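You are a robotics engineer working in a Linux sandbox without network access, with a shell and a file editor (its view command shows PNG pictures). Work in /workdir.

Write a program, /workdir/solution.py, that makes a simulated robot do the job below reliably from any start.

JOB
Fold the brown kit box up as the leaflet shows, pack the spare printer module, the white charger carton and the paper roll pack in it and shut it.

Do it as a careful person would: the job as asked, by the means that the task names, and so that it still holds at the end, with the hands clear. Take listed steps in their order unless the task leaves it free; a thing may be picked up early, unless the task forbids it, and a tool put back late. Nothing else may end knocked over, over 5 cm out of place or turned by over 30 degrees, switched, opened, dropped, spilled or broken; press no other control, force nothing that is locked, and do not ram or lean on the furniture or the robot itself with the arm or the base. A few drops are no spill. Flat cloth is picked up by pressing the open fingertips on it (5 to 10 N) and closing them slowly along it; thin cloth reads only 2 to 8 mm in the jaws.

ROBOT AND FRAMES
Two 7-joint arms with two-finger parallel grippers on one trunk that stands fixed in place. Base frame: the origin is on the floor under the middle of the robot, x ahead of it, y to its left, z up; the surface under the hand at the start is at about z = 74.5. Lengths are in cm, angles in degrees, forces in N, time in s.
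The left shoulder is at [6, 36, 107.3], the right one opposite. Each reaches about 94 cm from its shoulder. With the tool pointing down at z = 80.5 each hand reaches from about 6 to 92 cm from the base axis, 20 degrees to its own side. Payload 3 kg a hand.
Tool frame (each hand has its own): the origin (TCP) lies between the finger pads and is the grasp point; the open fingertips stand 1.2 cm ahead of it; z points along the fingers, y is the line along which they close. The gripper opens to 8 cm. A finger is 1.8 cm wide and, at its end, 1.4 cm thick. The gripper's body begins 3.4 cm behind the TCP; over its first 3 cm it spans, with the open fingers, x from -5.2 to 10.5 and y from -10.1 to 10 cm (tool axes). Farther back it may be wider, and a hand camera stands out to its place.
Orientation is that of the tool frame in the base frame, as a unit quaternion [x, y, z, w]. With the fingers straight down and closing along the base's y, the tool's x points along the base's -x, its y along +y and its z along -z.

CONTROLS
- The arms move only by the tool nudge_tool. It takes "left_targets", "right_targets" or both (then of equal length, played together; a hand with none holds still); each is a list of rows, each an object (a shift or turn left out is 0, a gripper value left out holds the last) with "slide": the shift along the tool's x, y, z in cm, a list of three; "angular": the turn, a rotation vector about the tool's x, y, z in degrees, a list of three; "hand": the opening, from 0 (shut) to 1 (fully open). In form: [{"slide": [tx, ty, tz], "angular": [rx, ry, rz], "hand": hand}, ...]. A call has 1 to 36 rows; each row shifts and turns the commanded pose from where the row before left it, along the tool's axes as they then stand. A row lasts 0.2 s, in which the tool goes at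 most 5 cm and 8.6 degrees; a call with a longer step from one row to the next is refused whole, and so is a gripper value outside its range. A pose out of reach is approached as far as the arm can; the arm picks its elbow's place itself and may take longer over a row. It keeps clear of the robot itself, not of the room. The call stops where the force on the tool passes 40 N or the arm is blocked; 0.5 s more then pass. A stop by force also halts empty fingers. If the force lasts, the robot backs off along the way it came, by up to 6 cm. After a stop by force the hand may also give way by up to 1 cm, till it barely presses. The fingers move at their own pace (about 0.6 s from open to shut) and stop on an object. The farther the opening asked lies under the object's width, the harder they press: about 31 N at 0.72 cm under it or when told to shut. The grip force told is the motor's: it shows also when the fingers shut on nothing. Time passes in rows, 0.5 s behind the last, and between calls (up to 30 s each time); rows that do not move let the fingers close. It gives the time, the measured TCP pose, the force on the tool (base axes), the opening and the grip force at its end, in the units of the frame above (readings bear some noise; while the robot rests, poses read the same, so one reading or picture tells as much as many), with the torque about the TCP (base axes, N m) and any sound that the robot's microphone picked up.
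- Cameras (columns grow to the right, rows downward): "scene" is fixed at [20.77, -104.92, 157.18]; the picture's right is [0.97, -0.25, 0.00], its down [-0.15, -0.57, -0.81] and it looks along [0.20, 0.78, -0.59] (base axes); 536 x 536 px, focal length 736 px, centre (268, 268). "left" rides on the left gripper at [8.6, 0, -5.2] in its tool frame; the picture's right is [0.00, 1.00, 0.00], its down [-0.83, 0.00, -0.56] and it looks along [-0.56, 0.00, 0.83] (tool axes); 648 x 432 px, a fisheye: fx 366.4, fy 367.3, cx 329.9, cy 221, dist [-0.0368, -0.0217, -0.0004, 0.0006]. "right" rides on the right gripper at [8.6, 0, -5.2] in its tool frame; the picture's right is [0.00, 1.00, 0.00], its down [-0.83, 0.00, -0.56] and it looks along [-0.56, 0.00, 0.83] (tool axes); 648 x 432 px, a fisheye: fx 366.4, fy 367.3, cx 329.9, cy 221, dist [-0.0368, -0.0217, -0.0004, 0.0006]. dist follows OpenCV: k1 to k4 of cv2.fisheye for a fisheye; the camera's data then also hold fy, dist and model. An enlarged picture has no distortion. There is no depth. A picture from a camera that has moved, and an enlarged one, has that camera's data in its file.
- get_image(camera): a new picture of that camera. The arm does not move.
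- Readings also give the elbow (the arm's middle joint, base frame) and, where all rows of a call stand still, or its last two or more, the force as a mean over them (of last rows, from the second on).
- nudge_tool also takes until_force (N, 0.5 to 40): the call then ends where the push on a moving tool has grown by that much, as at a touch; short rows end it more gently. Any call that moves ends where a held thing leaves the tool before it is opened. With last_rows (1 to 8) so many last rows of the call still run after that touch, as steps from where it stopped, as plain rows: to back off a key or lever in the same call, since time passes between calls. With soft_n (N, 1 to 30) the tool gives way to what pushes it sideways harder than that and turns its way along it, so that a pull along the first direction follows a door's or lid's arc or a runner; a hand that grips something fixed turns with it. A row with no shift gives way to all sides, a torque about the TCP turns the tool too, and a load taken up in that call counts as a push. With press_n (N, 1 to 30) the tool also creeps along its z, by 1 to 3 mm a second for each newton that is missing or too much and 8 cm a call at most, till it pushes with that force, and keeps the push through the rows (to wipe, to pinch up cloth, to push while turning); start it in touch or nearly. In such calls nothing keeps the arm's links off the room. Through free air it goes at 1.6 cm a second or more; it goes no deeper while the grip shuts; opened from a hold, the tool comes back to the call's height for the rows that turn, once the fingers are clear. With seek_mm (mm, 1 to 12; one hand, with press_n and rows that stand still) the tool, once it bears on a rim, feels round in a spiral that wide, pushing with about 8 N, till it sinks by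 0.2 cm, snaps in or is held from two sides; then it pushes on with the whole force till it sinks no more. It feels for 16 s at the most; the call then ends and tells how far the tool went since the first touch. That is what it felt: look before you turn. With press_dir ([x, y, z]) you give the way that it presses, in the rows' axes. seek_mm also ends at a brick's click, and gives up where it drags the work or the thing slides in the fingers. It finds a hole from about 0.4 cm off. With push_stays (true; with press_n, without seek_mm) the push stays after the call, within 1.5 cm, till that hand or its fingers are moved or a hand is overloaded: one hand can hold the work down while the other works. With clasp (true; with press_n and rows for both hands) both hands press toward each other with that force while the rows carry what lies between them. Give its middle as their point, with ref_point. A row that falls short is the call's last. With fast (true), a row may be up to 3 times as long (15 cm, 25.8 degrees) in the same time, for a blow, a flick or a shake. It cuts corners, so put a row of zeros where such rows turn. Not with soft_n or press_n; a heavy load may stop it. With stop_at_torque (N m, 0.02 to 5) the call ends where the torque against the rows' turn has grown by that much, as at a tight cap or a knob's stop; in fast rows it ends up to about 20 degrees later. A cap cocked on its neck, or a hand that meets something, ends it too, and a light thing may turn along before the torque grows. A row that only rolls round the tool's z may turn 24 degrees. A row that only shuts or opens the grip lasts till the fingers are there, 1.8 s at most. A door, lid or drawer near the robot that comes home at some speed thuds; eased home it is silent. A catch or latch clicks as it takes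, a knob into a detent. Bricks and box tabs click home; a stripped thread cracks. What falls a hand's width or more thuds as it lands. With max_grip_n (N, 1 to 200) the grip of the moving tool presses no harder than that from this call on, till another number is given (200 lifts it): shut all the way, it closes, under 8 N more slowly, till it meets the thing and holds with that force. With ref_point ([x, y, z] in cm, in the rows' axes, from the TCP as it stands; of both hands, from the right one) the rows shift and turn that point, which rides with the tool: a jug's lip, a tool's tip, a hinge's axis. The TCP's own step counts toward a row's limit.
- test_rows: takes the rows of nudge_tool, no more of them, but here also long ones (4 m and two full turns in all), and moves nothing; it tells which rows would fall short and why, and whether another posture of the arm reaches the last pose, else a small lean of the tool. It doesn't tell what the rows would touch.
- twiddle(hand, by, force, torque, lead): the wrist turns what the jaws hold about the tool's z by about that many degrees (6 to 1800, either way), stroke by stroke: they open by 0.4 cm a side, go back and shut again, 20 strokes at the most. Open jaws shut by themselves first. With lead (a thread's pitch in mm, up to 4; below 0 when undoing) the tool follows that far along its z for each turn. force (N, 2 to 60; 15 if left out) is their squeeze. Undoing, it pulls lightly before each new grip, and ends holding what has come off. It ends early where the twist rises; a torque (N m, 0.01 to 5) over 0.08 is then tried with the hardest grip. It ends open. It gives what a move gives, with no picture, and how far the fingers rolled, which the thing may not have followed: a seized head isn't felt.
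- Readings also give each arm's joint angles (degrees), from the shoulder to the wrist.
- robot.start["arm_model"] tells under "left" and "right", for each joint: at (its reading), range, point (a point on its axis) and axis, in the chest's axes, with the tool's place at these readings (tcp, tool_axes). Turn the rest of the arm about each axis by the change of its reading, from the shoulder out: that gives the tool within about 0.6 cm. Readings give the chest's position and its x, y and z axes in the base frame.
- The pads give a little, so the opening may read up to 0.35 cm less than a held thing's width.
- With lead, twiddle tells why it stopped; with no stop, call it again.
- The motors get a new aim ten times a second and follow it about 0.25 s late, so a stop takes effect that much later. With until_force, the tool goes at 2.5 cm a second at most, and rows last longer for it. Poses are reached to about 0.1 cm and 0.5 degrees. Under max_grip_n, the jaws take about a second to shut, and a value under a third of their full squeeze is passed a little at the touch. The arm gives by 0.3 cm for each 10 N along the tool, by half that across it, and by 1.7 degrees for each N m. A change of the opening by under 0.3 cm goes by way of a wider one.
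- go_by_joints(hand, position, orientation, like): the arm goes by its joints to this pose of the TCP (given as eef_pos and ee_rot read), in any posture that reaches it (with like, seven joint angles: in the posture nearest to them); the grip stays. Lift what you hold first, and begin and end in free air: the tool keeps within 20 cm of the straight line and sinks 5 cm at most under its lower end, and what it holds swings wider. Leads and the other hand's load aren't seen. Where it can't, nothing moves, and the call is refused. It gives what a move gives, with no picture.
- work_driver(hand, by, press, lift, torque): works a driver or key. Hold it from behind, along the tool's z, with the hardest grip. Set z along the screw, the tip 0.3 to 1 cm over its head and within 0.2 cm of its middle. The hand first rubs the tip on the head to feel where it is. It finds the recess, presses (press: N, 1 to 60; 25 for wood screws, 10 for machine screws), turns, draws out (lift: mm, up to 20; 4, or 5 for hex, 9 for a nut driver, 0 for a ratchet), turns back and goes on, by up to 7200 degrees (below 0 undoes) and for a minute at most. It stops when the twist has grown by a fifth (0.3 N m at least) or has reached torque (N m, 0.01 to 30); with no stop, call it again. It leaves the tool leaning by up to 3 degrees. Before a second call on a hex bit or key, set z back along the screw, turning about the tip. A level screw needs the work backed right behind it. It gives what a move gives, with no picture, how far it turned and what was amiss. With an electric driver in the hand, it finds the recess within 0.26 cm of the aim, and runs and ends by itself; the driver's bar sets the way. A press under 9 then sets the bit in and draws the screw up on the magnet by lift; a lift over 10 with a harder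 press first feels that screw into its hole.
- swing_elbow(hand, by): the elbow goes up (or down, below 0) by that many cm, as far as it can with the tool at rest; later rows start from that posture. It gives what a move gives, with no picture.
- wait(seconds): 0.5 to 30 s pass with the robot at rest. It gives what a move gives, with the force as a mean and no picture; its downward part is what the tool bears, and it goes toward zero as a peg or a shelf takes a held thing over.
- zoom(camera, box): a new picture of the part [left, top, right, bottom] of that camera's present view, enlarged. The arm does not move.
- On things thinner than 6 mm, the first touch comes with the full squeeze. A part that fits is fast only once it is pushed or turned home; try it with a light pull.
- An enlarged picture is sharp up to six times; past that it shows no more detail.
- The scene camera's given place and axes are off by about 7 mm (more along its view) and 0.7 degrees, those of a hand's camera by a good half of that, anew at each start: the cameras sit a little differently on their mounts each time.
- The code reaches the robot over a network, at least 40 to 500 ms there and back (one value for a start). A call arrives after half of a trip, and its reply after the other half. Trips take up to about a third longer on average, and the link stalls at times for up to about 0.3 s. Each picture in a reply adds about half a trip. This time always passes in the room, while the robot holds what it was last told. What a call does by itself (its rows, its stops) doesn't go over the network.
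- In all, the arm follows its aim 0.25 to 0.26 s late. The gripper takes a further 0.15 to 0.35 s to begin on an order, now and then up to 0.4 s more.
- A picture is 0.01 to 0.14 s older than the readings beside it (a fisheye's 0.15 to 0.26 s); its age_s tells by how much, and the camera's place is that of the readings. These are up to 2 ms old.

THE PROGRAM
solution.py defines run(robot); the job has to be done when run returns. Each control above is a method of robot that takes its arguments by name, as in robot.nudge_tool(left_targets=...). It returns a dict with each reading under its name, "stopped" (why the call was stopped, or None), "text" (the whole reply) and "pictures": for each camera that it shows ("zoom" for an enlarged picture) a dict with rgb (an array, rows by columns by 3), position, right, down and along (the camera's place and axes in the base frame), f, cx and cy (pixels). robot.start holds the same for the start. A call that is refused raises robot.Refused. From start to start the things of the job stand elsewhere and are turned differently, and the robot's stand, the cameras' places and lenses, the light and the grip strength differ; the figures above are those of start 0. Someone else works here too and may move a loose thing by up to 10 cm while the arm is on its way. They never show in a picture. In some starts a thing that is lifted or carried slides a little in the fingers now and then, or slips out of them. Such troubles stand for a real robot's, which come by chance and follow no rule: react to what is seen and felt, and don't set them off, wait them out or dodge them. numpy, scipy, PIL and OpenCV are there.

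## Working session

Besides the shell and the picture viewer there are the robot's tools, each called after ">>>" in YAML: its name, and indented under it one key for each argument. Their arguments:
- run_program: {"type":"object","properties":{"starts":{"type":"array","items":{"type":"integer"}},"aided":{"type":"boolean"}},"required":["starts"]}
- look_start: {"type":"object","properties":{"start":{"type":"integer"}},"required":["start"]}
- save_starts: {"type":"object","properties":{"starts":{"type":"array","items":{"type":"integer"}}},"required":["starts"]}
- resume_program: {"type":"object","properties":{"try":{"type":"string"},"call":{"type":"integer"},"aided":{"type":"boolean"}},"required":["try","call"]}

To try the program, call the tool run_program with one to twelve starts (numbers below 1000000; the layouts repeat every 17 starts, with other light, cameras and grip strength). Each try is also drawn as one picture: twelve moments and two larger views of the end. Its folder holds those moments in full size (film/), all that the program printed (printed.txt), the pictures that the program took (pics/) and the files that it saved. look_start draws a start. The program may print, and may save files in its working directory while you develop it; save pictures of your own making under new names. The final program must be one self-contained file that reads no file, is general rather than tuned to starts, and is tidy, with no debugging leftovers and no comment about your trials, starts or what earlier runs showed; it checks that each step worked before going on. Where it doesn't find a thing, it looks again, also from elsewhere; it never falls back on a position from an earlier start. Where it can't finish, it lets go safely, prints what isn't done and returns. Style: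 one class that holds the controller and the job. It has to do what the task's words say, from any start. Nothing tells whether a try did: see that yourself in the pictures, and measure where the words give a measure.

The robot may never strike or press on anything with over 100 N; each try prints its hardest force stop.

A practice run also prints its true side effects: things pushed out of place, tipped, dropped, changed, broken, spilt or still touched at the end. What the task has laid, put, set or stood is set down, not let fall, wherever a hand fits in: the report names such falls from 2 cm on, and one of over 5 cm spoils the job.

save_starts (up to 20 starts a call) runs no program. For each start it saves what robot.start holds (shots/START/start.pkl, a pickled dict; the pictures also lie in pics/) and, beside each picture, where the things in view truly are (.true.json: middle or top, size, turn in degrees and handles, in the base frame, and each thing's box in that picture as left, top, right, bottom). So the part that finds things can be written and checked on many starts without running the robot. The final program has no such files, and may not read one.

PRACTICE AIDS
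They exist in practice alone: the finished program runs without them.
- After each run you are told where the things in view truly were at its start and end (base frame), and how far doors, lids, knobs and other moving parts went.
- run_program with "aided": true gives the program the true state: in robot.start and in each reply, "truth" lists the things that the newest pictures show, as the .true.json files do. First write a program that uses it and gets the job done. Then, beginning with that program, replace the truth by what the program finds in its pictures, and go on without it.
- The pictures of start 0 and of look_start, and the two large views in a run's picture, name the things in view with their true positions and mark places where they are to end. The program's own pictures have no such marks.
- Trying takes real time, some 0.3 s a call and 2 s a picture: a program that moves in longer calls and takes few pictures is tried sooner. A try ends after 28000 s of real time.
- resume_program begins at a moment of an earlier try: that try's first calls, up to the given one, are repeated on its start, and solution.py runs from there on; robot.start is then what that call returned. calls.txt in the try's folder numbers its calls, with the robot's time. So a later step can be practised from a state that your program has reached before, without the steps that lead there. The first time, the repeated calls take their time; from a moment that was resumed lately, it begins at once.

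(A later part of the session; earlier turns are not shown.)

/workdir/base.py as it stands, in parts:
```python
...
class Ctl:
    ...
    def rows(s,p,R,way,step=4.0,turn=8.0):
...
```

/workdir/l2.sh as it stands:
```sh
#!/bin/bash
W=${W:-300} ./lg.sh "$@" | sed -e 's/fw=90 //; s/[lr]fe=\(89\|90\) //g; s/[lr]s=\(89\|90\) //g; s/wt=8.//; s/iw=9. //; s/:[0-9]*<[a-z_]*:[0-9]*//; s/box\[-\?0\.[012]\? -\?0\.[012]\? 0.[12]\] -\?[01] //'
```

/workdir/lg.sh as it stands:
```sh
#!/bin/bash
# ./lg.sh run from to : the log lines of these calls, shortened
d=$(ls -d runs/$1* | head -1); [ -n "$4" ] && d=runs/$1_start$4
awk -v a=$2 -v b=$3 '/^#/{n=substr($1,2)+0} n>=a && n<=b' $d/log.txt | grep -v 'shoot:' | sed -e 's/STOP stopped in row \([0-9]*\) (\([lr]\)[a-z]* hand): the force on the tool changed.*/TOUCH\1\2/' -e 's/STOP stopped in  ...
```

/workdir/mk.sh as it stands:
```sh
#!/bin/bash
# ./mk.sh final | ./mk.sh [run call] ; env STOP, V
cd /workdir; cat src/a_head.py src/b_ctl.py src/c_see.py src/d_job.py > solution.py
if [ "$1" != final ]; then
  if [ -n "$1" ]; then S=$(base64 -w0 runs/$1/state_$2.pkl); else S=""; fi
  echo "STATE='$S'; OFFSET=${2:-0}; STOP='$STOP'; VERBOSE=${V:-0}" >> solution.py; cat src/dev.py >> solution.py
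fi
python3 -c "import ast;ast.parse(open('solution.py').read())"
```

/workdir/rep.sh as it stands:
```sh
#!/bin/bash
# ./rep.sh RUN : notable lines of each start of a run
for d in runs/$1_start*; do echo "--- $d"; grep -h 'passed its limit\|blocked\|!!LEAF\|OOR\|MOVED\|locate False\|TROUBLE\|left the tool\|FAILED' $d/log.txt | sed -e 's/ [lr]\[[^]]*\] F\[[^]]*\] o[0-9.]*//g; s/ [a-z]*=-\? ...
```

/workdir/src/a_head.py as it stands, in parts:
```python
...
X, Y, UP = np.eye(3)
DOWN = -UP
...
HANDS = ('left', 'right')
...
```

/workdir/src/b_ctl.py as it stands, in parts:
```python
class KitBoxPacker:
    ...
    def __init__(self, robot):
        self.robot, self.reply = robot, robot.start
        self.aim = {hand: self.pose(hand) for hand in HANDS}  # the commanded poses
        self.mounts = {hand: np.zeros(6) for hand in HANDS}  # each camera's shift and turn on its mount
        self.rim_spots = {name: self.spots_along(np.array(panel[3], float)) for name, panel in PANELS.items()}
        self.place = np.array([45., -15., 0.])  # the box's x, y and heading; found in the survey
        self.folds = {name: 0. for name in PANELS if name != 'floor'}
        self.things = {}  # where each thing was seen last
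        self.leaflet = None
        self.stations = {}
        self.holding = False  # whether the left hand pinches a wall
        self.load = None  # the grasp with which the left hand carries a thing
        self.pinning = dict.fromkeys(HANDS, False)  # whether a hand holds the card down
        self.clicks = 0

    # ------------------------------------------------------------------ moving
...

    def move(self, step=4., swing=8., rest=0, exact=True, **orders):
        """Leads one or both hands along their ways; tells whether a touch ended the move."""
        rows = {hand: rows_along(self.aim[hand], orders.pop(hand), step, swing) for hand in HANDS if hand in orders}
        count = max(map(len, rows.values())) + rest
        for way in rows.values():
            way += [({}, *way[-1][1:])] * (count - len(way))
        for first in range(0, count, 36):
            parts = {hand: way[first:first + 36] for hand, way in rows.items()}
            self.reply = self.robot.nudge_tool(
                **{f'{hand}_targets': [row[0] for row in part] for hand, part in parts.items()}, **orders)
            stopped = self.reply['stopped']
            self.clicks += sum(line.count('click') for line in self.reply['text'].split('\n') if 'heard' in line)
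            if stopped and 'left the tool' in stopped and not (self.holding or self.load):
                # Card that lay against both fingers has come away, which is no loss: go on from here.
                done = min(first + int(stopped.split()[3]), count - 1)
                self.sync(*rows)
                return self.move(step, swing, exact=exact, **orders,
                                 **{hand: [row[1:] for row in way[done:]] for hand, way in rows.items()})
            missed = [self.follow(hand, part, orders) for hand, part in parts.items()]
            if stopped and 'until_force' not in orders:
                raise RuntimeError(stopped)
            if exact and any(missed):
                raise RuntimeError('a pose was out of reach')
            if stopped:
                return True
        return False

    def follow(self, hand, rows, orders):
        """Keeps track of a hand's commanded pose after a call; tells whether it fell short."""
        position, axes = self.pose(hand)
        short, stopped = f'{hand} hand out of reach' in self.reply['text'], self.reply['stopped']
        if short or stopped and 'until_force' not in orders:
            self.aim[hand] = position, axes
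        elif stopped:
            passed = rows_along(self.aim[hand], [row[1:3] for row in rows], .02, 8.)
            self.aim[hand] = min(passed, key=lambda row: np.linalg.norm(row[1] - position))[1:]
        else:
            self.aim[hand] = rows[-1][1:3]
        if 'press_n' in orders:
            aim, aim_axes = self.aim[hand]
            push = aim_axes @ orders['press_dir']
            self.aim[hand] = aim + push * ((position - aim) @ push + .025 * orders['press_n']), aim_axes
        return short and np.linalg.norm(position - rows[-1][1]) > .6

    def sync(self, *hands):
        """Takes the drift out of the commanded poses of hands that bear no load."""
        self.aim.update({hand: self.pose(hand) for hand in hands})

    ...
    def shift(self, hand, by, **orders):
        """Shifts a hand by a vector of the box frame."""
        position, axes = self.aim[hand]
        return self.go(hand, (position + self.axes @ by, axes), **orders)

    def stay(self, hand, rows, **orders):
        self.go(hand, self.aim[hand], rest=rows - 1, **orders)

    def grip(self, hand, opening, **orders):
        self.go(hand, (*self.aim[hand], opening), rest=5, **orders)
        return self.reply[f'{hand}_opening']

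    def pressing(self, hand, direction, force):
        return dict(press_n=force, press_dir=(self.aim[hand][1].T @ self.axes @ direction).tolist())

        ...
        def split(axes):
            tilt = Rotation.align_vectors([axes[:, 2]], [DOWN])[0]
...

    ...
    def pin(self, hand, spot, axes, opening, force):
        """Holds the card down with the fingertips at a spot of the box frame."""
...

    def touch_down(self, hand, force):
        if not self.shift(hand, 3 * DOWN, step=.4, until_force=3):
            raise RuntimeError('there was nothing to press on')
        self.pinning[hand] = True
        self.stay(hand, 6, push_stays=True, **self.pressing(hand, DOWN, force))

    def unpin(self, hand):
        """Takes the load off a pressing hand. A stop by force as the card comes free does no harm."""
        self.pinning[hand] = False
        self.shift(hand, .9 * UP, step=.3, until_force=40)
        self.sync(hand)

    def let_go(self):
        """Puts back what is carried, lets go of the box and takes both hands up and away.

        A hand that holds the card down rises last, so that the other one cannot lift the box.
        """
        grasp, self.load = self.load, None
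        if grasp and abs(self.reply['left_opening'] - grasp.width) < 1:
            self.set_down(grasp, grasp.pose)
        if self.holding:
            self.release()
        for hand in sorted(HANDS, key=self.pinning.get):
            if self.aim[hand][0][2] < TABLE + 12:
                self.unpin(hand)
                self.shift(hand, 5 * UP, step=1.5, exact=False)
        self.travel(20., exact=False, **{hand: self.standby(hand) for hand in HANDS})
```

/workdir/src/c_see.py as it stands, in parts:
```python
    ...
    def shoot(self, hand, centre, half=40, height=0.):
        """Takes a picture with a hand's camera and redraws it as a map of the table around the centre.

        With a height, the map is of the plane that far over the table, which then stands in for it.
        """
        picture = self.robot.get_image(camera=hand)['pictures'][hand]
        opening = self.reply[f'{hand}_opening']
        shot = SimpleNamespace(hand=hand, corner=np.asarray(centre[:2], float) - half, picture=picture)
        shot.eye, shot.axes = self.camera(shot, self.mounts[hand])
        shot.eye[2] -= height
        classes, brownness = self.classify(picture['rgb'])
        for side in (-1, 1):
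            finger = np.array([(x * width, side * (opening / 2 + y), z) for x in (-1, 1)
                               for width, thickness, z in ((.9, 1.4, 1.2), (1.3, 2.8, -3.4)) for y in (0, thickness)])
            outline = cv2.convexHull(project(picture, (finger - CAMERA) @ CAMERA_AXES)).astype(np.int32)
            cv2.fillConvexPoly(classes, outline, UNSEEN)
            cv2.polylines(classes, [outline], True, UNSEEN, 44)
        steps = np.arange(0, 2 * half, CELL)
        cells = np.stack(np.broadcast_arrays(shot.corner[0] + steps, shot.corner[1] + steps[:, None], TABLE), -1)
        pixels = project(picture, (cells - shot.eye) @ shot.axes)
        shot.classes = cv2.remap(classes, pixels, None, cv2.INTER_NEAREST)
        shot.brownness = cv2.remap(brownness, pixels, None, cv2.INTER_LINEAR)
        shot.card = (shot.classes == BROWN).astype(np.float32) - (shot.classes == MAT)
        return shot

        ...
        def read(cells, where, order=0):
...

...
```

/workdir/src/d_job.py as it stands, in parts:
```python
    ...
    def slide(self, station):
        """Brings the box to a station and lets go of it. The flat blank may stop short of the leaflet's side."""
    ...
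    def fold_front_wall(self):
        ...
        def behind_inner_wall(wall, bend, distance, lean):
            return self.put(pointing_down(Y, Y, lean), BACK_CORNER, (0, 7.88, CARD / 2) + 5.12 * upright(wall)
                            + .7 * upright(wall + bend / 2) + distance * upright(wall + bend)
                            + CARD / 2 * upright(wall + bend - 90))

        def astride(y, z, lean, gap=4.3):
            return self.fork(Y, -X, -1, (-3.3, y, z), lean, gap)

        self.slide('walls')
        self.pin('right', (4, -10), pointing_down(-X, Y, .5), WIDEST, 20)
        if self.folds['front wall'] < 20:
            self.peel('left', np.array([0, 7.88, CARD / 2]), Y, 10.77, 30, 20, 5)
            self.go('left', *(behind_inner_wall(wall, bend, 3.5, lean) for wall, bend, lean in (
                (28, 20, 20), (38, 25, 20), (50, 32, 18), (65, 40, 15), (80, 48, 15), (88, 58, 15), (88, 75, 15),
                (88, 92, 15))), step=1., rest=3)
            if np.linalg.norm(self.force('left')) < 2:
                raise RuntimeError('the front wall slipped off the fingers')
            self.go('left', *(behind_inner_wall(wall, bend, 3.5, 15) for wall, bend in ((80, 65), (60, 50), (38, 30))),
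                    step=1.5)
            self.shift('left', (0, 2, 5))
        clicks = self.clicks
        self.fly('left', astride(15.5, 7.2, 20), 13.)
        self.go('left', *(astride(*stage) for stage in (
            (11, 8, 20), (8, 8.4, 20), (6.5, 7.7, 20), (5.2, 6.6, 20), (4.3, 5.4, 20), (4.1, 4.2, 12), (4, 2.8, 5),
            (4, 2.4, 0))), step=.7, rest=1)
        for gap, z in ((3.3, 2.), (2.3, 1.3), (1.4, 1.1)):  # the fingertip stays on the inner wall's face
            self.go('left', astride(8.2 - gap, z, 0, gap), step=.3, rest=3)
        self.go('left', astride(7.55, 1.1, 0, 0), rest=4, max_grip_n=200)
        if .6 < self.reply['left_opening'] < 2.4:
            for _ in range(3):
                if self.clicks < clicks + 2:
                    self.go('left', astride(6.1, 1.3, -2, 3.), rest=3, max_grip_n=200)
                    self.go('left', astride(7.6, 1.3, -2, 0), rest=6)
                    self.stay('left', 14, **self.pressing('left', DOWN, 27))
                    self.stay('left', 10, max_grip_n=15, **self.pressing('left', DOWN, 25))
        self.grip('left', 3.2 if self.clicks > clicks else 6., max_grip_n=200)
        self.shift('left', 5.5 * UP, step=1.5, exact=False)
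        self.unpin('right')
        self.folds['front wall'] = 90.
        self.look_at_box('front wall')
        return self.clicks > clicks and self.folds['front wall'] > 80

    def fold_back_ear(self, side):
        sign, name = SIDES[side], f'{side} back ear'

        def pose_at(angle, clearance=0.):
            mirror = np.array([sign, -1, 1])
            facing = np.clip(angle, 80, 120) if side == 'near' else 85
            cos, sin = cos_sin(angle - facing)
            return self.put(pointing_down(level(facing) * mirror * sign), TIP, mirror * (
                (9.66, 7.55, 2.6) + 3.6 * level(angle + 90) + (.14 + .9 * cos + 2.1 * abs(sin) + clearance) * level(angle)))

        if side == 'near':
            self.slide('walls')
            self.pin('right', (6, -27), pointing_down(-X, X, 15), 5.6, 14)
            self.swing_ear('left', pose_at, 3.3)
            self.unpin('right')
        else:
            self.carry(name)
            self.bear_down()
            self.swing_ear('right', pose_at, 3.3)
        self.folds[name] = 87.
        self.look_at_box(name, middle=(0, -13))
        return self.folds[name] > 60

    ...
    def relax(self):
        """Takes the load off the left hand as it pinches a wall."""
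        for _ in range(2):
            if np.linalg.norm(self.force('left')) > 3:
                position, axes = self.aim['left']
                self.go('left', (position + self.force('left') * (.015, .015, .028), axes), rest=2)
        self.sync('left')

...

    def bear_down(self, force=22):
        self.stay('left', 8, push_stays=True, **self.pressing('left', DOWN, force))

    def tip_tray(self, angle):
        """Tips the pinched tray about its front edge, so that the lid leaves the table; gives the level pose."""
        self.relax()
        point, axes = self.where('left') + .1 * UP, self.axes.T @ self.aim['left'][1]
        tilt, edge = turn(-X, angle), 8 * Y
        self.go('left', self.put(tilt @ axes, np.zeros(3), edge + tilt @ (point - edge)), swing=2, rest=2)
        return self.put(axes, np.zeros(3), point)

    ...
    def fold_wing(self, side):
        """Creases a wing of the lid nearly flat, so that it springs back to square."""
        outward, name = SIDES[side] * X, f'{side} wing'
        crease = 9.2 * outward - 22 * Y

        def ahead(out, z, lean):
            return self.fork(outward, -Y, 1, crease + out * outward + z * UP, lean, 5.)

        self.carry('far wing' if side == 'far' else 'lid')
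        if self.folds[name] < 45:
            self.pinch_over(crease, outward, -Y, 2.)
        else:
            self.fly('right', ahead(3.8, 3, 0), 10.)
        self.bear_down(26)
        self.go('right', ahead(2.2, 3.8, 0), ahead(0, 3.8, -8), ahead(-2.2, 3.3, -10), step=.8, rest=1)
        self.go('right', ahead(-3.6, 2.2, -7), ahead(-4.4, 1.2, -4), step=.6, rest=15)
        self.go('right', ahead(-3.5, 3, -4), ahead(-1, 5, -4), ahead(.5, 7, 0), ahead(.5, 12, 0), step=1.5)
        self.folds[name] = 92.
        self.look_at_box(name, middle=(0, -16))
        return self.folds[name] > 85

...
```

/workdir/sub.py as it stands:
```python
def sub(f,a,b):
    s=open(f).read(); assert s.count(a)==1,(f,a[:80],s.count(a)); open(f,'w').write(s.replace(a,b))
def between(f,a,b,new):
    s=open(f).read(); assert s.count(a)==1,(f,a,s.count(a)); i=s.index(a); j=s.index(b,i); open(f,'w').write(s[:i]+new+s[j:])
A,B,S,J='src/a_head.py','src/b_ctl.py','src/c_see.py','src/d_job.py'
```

```bash
cd /workdir && python3 - <<'EOF'
exec(open('sub.py').read())
sub(B,"self.pinning = dict.fromkeys(HANDS, False)  # whether a hand holds the card down","self.pinning = dict.fromkeys(HANDS, 0)  # the force with which each hand holds the card down")
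sub(B,"def move(self, step=4., swing=8., rest=0, exact=True, **orders):","def move(self, step=4., swing=8., rest=0, exact=True, again=3, **orders):")
between(B,"            if stopped and 'left the tool' in stopped and not","            missed = [self.follow",'''            if stopped and again and self.shrug_off(stopped, rows):
                done = min(first + int(stopped.split()[3]), count - 1)
                return self.move(step, swing, 0, exact, again - 1, **orders,
                                 **{hand: [row[1:] for row in way[done:]] for hand, way in rows.items()})
''')
sub(B,"    def follow(self, hand, rows, orders):",'''    def shrug_off(self, stopped, moving):
        """Tells whether a move may go on after this stop, and makes the hands ready for that.

        It may where card has only come away from both fingers, or the hand that holds it down was jolted.
        """
        jolted = [hand for hand in HANDS if self.pinning[hand] and hand not in moving and f'({hand} hand)' in stopped]
        if not (not (self.holding or self.load) if 'left the tool' in stopped else jolted):
            return False
        self.sync(*moving, *jolted)
        for hand in jolted:
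            self.press_down(hand, .8 * self.pinning[hand])
        return True

    def follow(self, hand, rows, orders):''')
sub(B,'''        if not (not (self.holding or self.load) if 'left the tool' in stopped else jolted):
            return False
''','''        harmless = not (self.holding or self.load) if 'left the tool' in stopped else jolted
        if not harmless:
            return False
''')
sub(B,'''        self.pinning[hand] = True
        self.stay(hand, 6, push_stays=True, **self.pressing(hand, DOWN, force))
''','''        self.press_down(hand, force)

    def press_down(self, hand, force):
        self.pinning[hand] = force
        self.stay(hand, 7, push_stays=True, **self.pressing(hand, DOWN, force))
''')
sub(B,"        self.pinning[hand] = False\n","        self.pinning[hand] = 0\n")
sub(B,'''                self.unpin(hand)
                self.shift(hand, 5 * UP''','''                opening = self.reply[f'{hand}_opening']
                if opening > .15 and self.reply[f'{hand}_gripper_force'] > 3:
                    self.grip(hand, opening + 3)
                self.unpin(hand)
                self.shift(hand, 5 * UP''')
between(J,"    def bear_down(self","    def tip_tray","")
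s=open(J).read().replace("self.bear_down()","self.press_down('left', 22)").replace("self.bear_down(26)","self.press_down('left', 26)"); open(J,'w').write(s)
sub(J,'''as it pinches a wall."""
''','''as it pinches a wall."""
        self.pinning['left'] = 0
''')
sub(J,"(4, 2.4, 0))), step=.7","(4, 2, 0))), step=.7")
sub(J,"((3.3, 2.), (2.3, 1.3), (1.4, 1.1))","((3.3, 1.5), (2.3, 1.), (1.4, 1.))")
sub(J,"< 2.4:","< 3:")
sub(J,"        clicks = self.clicks\n","")
sub(J,"if self.clicks < clicks + 2:","if self.clicks < 2:")
sub(J,"3.2 if self.clicks > clicks else 6.","3.2 if self.clicks else 6.")
sub(J,"return self.clicks > clicks and","return self.clicks > 0 and")
sub(J,'''        self.slide('walls')
        self.pin('right', (4, -10)''','''        if self.folds['front wall'] < 80:
            self.clicks = 0
        elif self.clicks >= 2:
            return True
        self.slide('walls')
        self.pin('right', (4, -10)''')
sub(B,"        self.clicks = 0\n","        self.clicks = 0  # how many tabs were heard to go home\n")
EOF
grep '==' runs/070_start13/log.txt | tail -2; ./mk.sh 070_start13 $(grep '== fold and lock' runs/070_start13/log.txt | awk '{print $NF}')
```

```text
== fold the near front ear at 127
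== fold and lock the front wall at 144
```

```bash
cd /workdir && ./mk.sh && cp -r src src_071
```

```text
(no output)
```

>>> run_program:
  starts: [13,6,15,16]
  aided: true

```text
start 13: the program ran to its end; ended at 898 s after 377 calls; force stops 0; side effects: none; picture: runs/071_start13/film.png
truly, at the start (base frame, cm): brown kit box middle [44.2, -18.6, 74.6], turned 171.0 degrees; spare printer module middle [66.5, -0.6, 76.1], turned 25.0 degrees; brown kit box inside top [44.1, -18.7, 74.8], turned 171.0 degrees; white charger carton middle [46.8, 7.3, 75.9], turned 166.0 degrees; paper roll pack middle [42.3, 20.1, 76.0], turned -91.0 degrees; leaflet middle [72.5, -34.2, 87.8], turned -108.0 degrees; brown kit box left back ear middle [54.6, -30.8, 74.6], turned to 0.0 degrees (shut 90.0, open 0.0); brown kit box left lid wing middle [51.9, -40.8, 74.6], turned to 0.0 degrees (shut 90.0, open 0.0); brown kit box left side middle [56.2, -20.5, 74.6], turned to 0.0 degrees (shut 90.0, open 0.0); brown kit box back wall middle [42.5, -28.9, 74.6], turned to -0.0 degrees (shut 90.0, open 0.0); brown kit box lid middle [41.0, -38.7, 74.6], turned to 0.0 degrees (shut 90.0, open 0.0); brown kit box left front ear middle [57.9, -10.1, 74.6], turned to -0.0 degrees (shut 90.0, open 0.0); brown kit box lid flap middle [39.5, -48.1, 74.6], turned to 0.0 degrees (shut 90.0, open 0.0); marker pen middle [81.8, 12.0, 75.4], turned 160.0 degrees; brown kit box front wall middle [45.8, -8.2, 74.6], turned to -0.0 degrees (shut 90.0, open 0.0); brown kit box right back ear middle [30.5, -26.9, 74.6], turned to 0.0 degrees (shut 90.0, open 0.0)
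truly, at the end (base frame, cm): brown kit box middle [50.5, -1.5, 74.6], turned 178.0 degrees; spare printer module middle [46.0, 0.1, 76.4], turned -1.0 degrees; paper roll pack middle [55.3, -0.4, 76.3], turned -93.0 degrees; brown kit box wall top middle [50.8, 6.1, 79.7], turned to 94.2 degrees (shut 90.0, open 0.0); brown kit box front wall middle [50.8, 6.5, 77.2], turned to 89.5 degrees (shut 90.0, open 0.0); brown kit box inner wall middle [50.8, 5.8, 77.2], turned to 84.9 degrees (shut 90.0, open 0.0); brown kit box lid flap middle [50.8, 5.3, 77.0], turned to 84.8 degrees (shut 90.0, open 0.0); leaflet middle [72.5, -34.2, 87.8], turned -108.0 degrees; brown kit box right side middle [40.9, -1.1, 77.2], turned to 90.6 degrees (shut 90.0, open 0.0); brown kit box lid middle [50.5, -2.2, 79.4], turned to 94.9 degrees (shut 90.0, open 0.0); brown kit box right lid wing middle [41.4, -1.6, 77.4], turned to 92.6 degrees (shut 90.0, open 0.0); long card divider middle [44.8, -80.5, 77.0], turned 0.0 degrees; brown kit box left side middle [60.2, -1.8, 77.2], turned to 89.7 degrees (shut 90.0, open 0.0); short card divider middle [44.8, -85.0, 77.0], turned 0.0 degrees; divider holder middle [44.8, -85.0, 75.4], turned -90.0 degrees
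truly, parts that move: brown kit box left back ear turns from 90 (shut) to 0 (open) degrees: 0 at the start, -52.5 to 149.5 on the way, 89.5 at the end; brown kit box left lid wing turns from 90 (shut) to 0 (open) degrees: 0 at the start, 0 to 165.4 on the way, 92.8 at the end; brown kit box left side turns from 90 (shut) to 0 (open) degrees: 0 at the start, 0 to 153.2 on the way, 89.7 at the end; brown kit box back wall turns from 90 (shut) to 0 (open) degrees: -0 at the start, -7.6 to 90.5 on the way, 87.7 at the end; brown kit box lid turns from 90 (shut) to 0 (open) degrees: 0 at the start, -0.6 to 94.9 on the way, 94.9 at the end; brown kit box left front ear turns from 90 (shut) to 0 (open) degrees: -0 at the start, -53.7 to 154.8 on the way, 89.6 at the end; brown kit box lid flap turns from 90 (shut) to 0 (open) degrees: 0 at the start, 0 to 111 on the way, 84.8 at the end; brown kit box front wall turns from 90 (shut) to 0 (open) degrees: -0 at the start, -0 to 90.5 on the way, 89.5 at the end
pack the printer module: stopped in row 1 (left hand): the held thing left the tool; the commanded pose is now the measured one
The box is folded, packed and shut.

start 6: the program ran to its end; ended at 923 s after 387 calls; force stops 1, the hardest at 40 N; side effects: none; picture: runs/071_start6/film.png
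truly, at the start (base frame, cm): brown kit box middle [43.1, -12.7, 74.6], turned 168.0 degrees; spare printer module middle [67.7, -6.2, 76.1], turned 168.0 degrees; brown kit box inside top [43.1, -12.9, 74.8], turned 168.0 degrees; white charger carton middle [51.5, 12.8, 75.9], turned -51.0 degrees; paper roll pack middle [37.4, 15.2, 76.0], turned -96.0 degrees; brown kit box left back ear middle [52.8, -25.5, 74.6], turned to 0.0 degrees (shut 90.0, open 0.0); brown kit box back wall middle [40.8, -23.0, 74.6], turned to -0.0 degrees (shut 90.0, open 0.0); brown kit box left lid wing middle [49.5, -35.4, 74.6], turned to 0.0 degrees (shut 90.0, open 0.0); brown kit box lid middle [38.7, -32.7, 74.6], turned to -0.0 degrees (shut 90.0, open 0.0); brown kit box left side middle [55.0, -15.4, 74.6], turned to 0.0 degrees (shut 90.0, open 0.0); marker pen middle [86.8, 12.0, 75.4], turned 160.0 degrees; brown kit box lid flap middle [36.7, -42.0, 74.6], turned to 0.0 degrees (shut 90.0, open 0.0); brown kit box right back ear middle [28.9, -20.3, 74.6], turned to 0.0 degrees (shut 90.0, open 0.0); brown kit box inner wall middle [46.6, 3.1, 74.6], turned to -0.0 degrees (shut 90.0, open 0.0); brown kit box right lid wing middle [27.7, -30.6, 74.6], turned to 0.0 degrees (shut 90.0, open 0.0); brown kit box right side middle [31.2, -10.1, 74.6], turned to -0.0 degrees (shut 90.0, open 0.0)
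truly, at the end (base frame, cm): brown kit box middle [50.2, -1.9, 74.6], turned 176.0 degrees; spare printer module middle [45.5, -0.4, 76.4], turned 175.0 degrees; brown kit box wall top middle [50.6, 5.7, 79.7], turned to 91.0 degrees (shut 90.0, open 0.0); brown kit box front wall middle [50.7, 6.0, 77.2], turned to 89.4 degrees (shut 90.0, open 0.0); brown kit box inner wall middle [50.6, 5.3, 77.2], turned to 88.2 degrees (shut 90.0, open 0.0); brown kit box lid flap middle [50.6, 4.8, 77.0], turned to 85.0 degrees (shut 90.0, open 0.0); brown kit box right side middle [40.5, -1.3, 77.2], turned to 90.3 degrees (shut 90.0, open 0.0); brown kit box lid middle [50.1, -2.6, 79.4], turned to 94.7 degrees (shut 90.0, open 0.0); brown kit box right lid wing middle [41.0, -1.8, 77.5], turned to 92.8 degrees (shut 90.0, open 0.0); long card divider middle [49.8, -80.5, 77.0], turned 0.0 degrees; brown kit box left side middle [59.8, -2.5, 77.2], turned to 89.7 degrees (shut 90.0, open 0.0); short card divider middle [49.8, -85.0, 77.0], turned 0.0 degrees
truly, parts that move: brown kit box left back ear turns from 90 (shut) to 0 (open) degrees: 0 at the start, -49.6 to 149.8 on the way, 89.5 at the end; brown kit box back wall turns from 90 (shut) to 0 (open) degrees: -0 at the start, -6.4 to 90.5 on the way, 87.7 at the end; brown kit box left lid wing turns from 90 (shut) to 0 (open) degrees: 0 at the start, 0 to 165.5 on the way, 92.8 at the end; brown kit box lid turns from 90 (shut) to 0 (open) degrees: -0 at the start, -0.6 to 94.7 on the way, 94.7 at the end; brown kit box left side turns from 90 (shut) to 0 (open) degrees: 0 at the start, 0 to 152.9 on the way, 89.7 at the end; brown kit box lid flap turns from 90 (shut) to 0 (open) degrees: 0 at the start, 0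 to 108.8 on the way, 85 at the end; brown kit box right back ear turns from 90 (shut) to 0 (open) degrees: 0 at the start, -53 to 157.6 on the way, 89.5 at the end; brown kit box inner wall turns from 90 (shut) to 0 (open) degrees: -0 at the start, -0 to 109.8 on the way, 88.2 at the end
The box is folded, packed and shut.

start 15: the program ran to its end; ended at 1039 s after 379 calls; force stops 2, the hardest at 40 N; side effects: none; picture: runs/071_start15/film.png
truly, at the start (base frame, cm): brown kit box middle [48.7, -27.6, 74.6], turned -161.0 degrees; spare printer module middle [49.4, 13.0, 76.1], turned -84.0 degrees; brown kit box inside top [48.8, -27.7, 74.8], turned -161.0 degrees; white charger carton middle [36.3, 11.8, 75.9], turned 168.0 degrees; paper roll pack middle [39.9, -1.5, 76.0], turned 148.0 degrees; brown kit box inner wall middle [43.5, -12.2, 74.6], turned to -0.0 degrees (shut 90.0, open 0.0); brown kit box back wall middle [52.1, -37.5, 74.6], turned to -0.0 degrees (shut 90.0, open 0.0); brown kit box wall top middle [44.4, -14.9, 74.6], turned to -0.0 degrees (shut 90.0, open 0.0); brown kit box left front ear middle [56.9, -13.7, 74.6], turned to -0.0 degrees (shut 90.0, open 0.0); brown kit box lid middle [55.3, -46.9, 74.6], turned to 0.0 degrees (shut 90.0, open 0.0); brown kit box left back ear middle [63.6, -33.5, 74.6], turned to 0.0 degrees (shut 90.0, open 0.0); brown kit box left lid wing middle [66.0, -43.6, 74.6], turned to 0.0 degrees (shut 90.0, open 0.0); brown kit box front wall middle [45.3, -17.7, 74.6], turned to -0.0 degrees (shut 90.0, open 0.0); brown kit box right back ear middle [40.5, -41.4, 74.6], turned to 0.0 degrees (shut 90.0, open 0.0); brown kit box right lid wing middle [44.9, -50.8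, 74.6], turned to 0.0 degrees (shut 90.0, open 0.0); brown kit box left side middle [60.3, -23.6, 74.6], turned to 0.0 degrees (shut 90.0, open 0.0)
truly, at the end (base frame, cm): brown kit box middle [50.0, -1.7, 74.6], turned 176.0 degrees; spare printer module middle [45.5, -0.2, 76.4], turned -4.0 degrees; brown kit box wall top middle [50.5, 5.9, 79.8], turned to 88.5 degrees (shut 90.0, open 0.0); brown kit box front wall middle [50.5, 6.3, 77.2], turned to 89.4 degrees (shut 90.0, open 0.0); brown kit box inner wall middle [50.5, 5.6, 77.3], turned to 90.7 degrees (shut 90.0, open 0.0); brown kit box lid flap middle [50.4, 5.1, 77.0], turned to 85.1 degrees (shut 90.0, open 0.0); brown kit box right side middle [40.4, -1.0, 77.2], turned to 90.3 degrees (shut 90.0, open 0.0); brown kit box lid middle [49.9, -2.4, 79.5], turned to 94.6 degrees (shut 90.0, open 0.0); brown kit box right lid wing middle [40.9, -1.5, 77.5], turned to 93.0 degrees (shut 90.0, open 0.0); brown kit box left side middle [59.6, -2.3, 77.2], turned to 90.2 degrees (shut 90.0, open 0.0); long card divider middle [44.8, -85.5, 77.0], turned 0.0 degrees
truly, parts that move: brown kit box inner wall turns from 90 (shut) to 0 (open) degrees: -0 at the start, -0 to 111.4 on the way, 90.7 at the end; brown kit box back wall turns from 90 (shut) to 0 (open) degrees: -0 at the start, -6.8 to 90.5 on the way, 87.7 at the end; brown kit box wall top turns from 90 (shut) to 0 (open) degrees: -0 at the start, -0.1 to 98.5 on the way, 88.5 at the end; brown kit box left front ear turns from 90 (shut) to 0 (open) degrees: -0 at the start, -53.7 to 156.1 on the way, 89.6 at the end; brown kit box lid turns from 90 (shut) to 0 (open) degrees: 0 at the start, -0.6 to 94.6 on the way, 94.6 at the end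; brown kit box left back ear turns from 90 (shut) to 0 (open) degrees: 0 at the start, -52 to 151.1 on the way, 89.5 at the end; brown kit box left lid wing turns from 90 (shut) to 0 (open) degrees: 0 at the start, 0 to 163.1 on the way, 92.4 at the end; brown kit box front wall turns from 90 (shut) to 0 (open) degrees: -0 at the start, -0 to 90.6 on the way, 89.4 at the end
The box is folded, packed and shut.

start 16: the program ran to its end; ended at 839 s after 355 calls; force stops 0; side effects: none; picture: runs/071_start16/film.png
truly, at the start (base frame, cm): brown kit box middle [39.3, -15.5, 74.6], turned 174.0 degrees; spare printer module middle [59.7, 8.9, 76.1], turned 13.0 degrees; brown kit box inside top [39.3, -15.7, 74.8], turned 174.0 degrees; white charger carton middle [48.9, 16.4, 75.9], turned -13.0 degrees; paper roll pack middle [35.0, 12.3, 76.0], turned 149.0 degrees; leaflet middle [78.5, -20.7, 87.8], turned -86.0 degrees; brown kit box left side middle [51.5, -16.8, 74.6], turned to 0.0 degrees (shut 90.0, open 0.0); brown kit box left back ear middle [50.3, -27.2, 74.6], turned to 0.0 degrees (shut 90.0, open 0.0); brown kit box left front ear middle [52.6, -6.4, 74.6], turned to -0.0 degrees (shut 90.0, open 0.0); brown kit box left lid wing middle [48.2, -37.3, 74.6], turned to 0.0 degrees (shut 90.0, open 0.0); brown kit box back wall middle [38.2, -25.9, 74.6], turned to -0.0 degrees (shut 90.0, open 0.0); marker pen middle [81.8, 17.0, 75.4], turned 160.0 degrees; brown kit box front wall middle [40.5, -5.1, 74.6], turned to -0.0 degrees (shut 90.0, open 0.0); brown kit box lid middle [37.1, -35.8, 74.6], turned to 0.0 degrees (shut 90.0, open 0.0); brown kit box wall top middle [40.8, -2.2, 74.6], turned to -0.0 degrees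 (shut 90.0, open 0.0); brown kit box inner wall middle [41.1, 0.6, 74.6], turned to -0.0 degrees (shut 90.0, open 0.0)
truly, at the end (base frame, cm): brown kit box middle [50.2, -1.5, 74.6], turned 177.0 degrees; spare printer module middle [45.5, -0.4, 76.4], turned -3.0 degrees; brown kit box wall top middle [50.6, 6.1, 79.8], turned to 90.1 degrees (shut 90.0, open 0.0); brown kit box front wall middle [50.6, 6.4, 77.2], turned to 89.4 degrees (shut 90.0, open 0.0); brown kit box inner wall middle [50.6, 5.7, 77.2], turned to 89.1 degrees (shut 90.0, open 0.0); brown kit box lid flap middle [50.5, 5.3, 77.0], turned to 85.1 degrees (shut 90.0, open 0.0); long card divider middle [44.8, -75.5, 77.0], turned 0.0 degrees; brown kit box right side middle [40.6, -1.0, 77.2], turned to 89.6 degrees (shut 90.0, open 0.0); brown kit box lid middle [50.2, -2.2, 79.4], turned to 94.7 degrees (shut 90.0, open 0.0); brown kit box right lid wing middle [41.1, -1.5, 77.5], turned to 91.6 degrees (shut 90.0, open 0.0); short card divider middle [44.8, -80.0, 77.0], turned 0.0 degrees; divider holder middle [44.8, -80.0, 75.4], turned -90.0 degrees; brown kit box left side middle [59.9, -2.0, 77.2], turned to 89.6 degrees (shut 90.0, open 0.0); short card divider middle [44.8, -84.5, 77.0], turned 0.0 degrees
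truly, parts that move: brown kit box left side turns from 90 (shut) to 0 (open) degrees: 0 at the start, 0 to 149.2 on the way, 89.6 at the end; brown kit box left back ear turns from 90 (shut) to 0 (open) degrees: 0 at the start, -33.7 to 146.9 on the way, 89.6 at the end; brown kit box left front ear turns from 90 (shut) to 0 (open) degrees: -0 at the start, -38.4 to 152 on the way, 89.6 at the end; brown kit box left lid wing turns from 90 (shut) to 0 (open) degrees: 0 at the start, 0 to 166 on the way, 93.1 at the end; brown kit box back wall turns from 90 (shut) to 0 (open) degrees: -0 at the start, -7.7 to 90.5 on the way, 87.7 at the end; brown kit box front wall turns from 90 (shut) to 0 (open) degrees: -0 at the start, -0 to 90.5 on the way, 89.4 at the end; brown kit box lid turns from 90 (shut) to 0 (open) degrees: 0 at the start, -0.6 to 94.7 on the way, 94.7 at the end; brown kit box wall top turns from 90 (shut) to 0 (open) degrees: -0 at the start, -0.1 to 98.1 on the way, 90.1 at the end
The box is folded, packed and shut.
```

```bash
cd /workdir; W=140 ./rep.sh 071 | grep -v 'touch $'; for s in 15 16; do grep '^== ' runs/071_start$s/log.txt | awk '{printf "%s ", $NF}'; echo; done; awk '/^#/{ if ($2>0) { if ($2-t>14) print $1, $2-t, $3; t=$2 } }' runs/071_start15/log.txt
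```

```text
--- runs/071_start13
#283 687 pick<pack  MOVED r module[-0.2 0.7 0.8]t36
#284 688 set_down<pack  touch MOVED r module[ 0. 6.5 -0.8]t180
 TROUBLE "solution.py", line 285, in go | "solution.py", line 242, in move | raise RuntimeError(stopped) | RuntimeError: stopped in row 1 (l
--- runs/071_start15
#180 479 fold_front_wall<attempt  FSr40 
#185 489 fold_front_wall<attempt  FSr40 
--- runs/071_start16
--- runs/071_start6
#187 421 fold_front_wall<attempt  FSr40 
0 11 61 95 125 142 159 194 205 216 240 257 274 289 310 326 343 
0 11 45 75 105 122 139 171 182 193 217 234 251 266 287 303 319 
```

```bash
cd /workdir && W=170 ./l2.sh 071 281 285 13 | sed 's/box\[[^]]*\]//; s/[a-z]*=-\?[0-9]* //g' | grep -v TROUBLE; grep 'find printer\|shift printer' runs/071_start13/log.txt | tail -5 | cut -c1-110; f() { sed -e 's/[lr]fe=\(88\|89\|90\) //g; s/[lr]s=\(89\|90\|91\) //g; s/[lr]be=-[0-9]* //g; s/fold_front_wall//; s/box\[[^]]*\] -\?[0-9]//; s/  */ /g' | cut -c1-120; }; W=300 ./l2.sh 071 177 190 15 | f;  W=300 ./l2.sh 071 185 189 6 | f
```

```text
#281 683 pick l[19.15 13.71 2.96] F[0.5 -0.4 -0.2] o7.15 
#282 686 grip l[19.16 13.72 2.97] F[0.1 -0.1 0.3] o5.56  H
#283 687 pick l[19.12 13.38 9.22] F[-0.1 0.1 0.5] o5.64  
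#284 688 set_down l[19.13 13.37 9.21] F[0.2 0. -0.3] o2.87 wt=
#285 690 unpin l[19.15 13.39 10.15] F[-0.3 -0.1 0.3] o0.01 wt
   shift printer module [ 0.19  0.03 -1.25] true [array([-0.28,  0.01])]
   find printer module [69.87 17.65 -0.25] true [([69.9, 18.0, 76.1], 0.0, 180)]
   find printer module [ 69.85  17.94 181.5 ] true [([69.9, 18.0, 76.1], 0.0, 180)]
   shift printer module [ 0.18 -0.27 -1.23] true [array([0.05, 0.06])]
   find printer module [45.81 -0.41 -0.85] true [([45.8, -0.1, 76.4], -3.0, 180)]
#177 472 l[-3.18 6.01 3.38] F[-0.4 0. 4.6] o4.3 iw=34 wt=98
#178 475 l[-3.25 6.45 2.75] F[0.7 -2.2 3.4] o3.35 iw=50 wt=98
#179 478 l[-3.25 6.84 2.66] F[-0.2 -5.5 9.4] o2.44 iw=60 wt=98
#180 479 l[-3.18 7.12 2.74] F[-0.2 1.3 2.6] o2.04 fw=89 iw=76 FORCESTOP3r
#181 482 press_down r[3.15 -9.88 1.5] F[-3.8 -2.3 15.5] o7.97 fw=89 iw=87 
#182 483 l[-3.2 7.09 2.75] F[1.7 -3.5 10.3] o1.75 fw=89 iw=88 wt=79
#183 486 l[-3.21 7.21 2.78] F[1.9 -1.2 11.3] o1.32 iw=103 wt=70
#184 488 l[-3.42 7.42 2.43] F[0.1 -1.6 -0.2] o3.06 fw=89 wt=76
#185 489 l[-3.34 7.26 2.56] F[-0.3 0.1 1.5] o0.91 iw=111 wt=69 FORCESTOP1r
#186 492 press_down r[3.16 -9.85 1.52] F[-3.3 -1.9 12.7] o7.98 iw=111 wt=69
#187 494 l[-3.29 7.29 2.52] F[1.1 -5.6 0.] o0.91 iw=111 wt=69
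#188 498 l[-3.27 7.3 2.47] F[-6.5 3.8 25.3] o0.92 iw=109 wt=71
#189 501 l[-3.2 7.3 2.07] F[-4.8 2.9 23.5] o0.93 iw=100 !!heard: click, click
#190 504 grip l[-3.22 7.31 2.09] F[0.1 -0.1 0.3] o3.25 
#185 419 l[-3.18 7.04 2.61] F[2.4 -11.2 5.2] o2.28 fw=89 iw=67 wt=94
#186 420 l[-3.27 7.45 2.55] F[1.7 -5.3 1.2] o3.19 fw=89 iw=70 wt=92
#187 421 l[-3.26 7.55 2.62] F[0.2 2.8 2.4] o1.97 iw=86 wt=79 FORCESTOP1r
#188 423 press_down r[3.14 -9.8 1.5] F[-3.7 -2.3 14.9] o8.0 wt=76
#189 425 l[-3.25 7.47 2.65] F[-0.6 4.2 4.5] o1.78 wt=76
```

```bash
cd /workdir && python3 - <<'EOF'
exec(open('sub.py').read())
sub(J,'''        for gap, z in ((3.3, 1.5)''','''        self.press_down('right', 5)  # lets the box settle between the jaws
        for gap, z in ((3.3, 1.5)''')
EOF
./mk.sh
```

```text
(no output)
```

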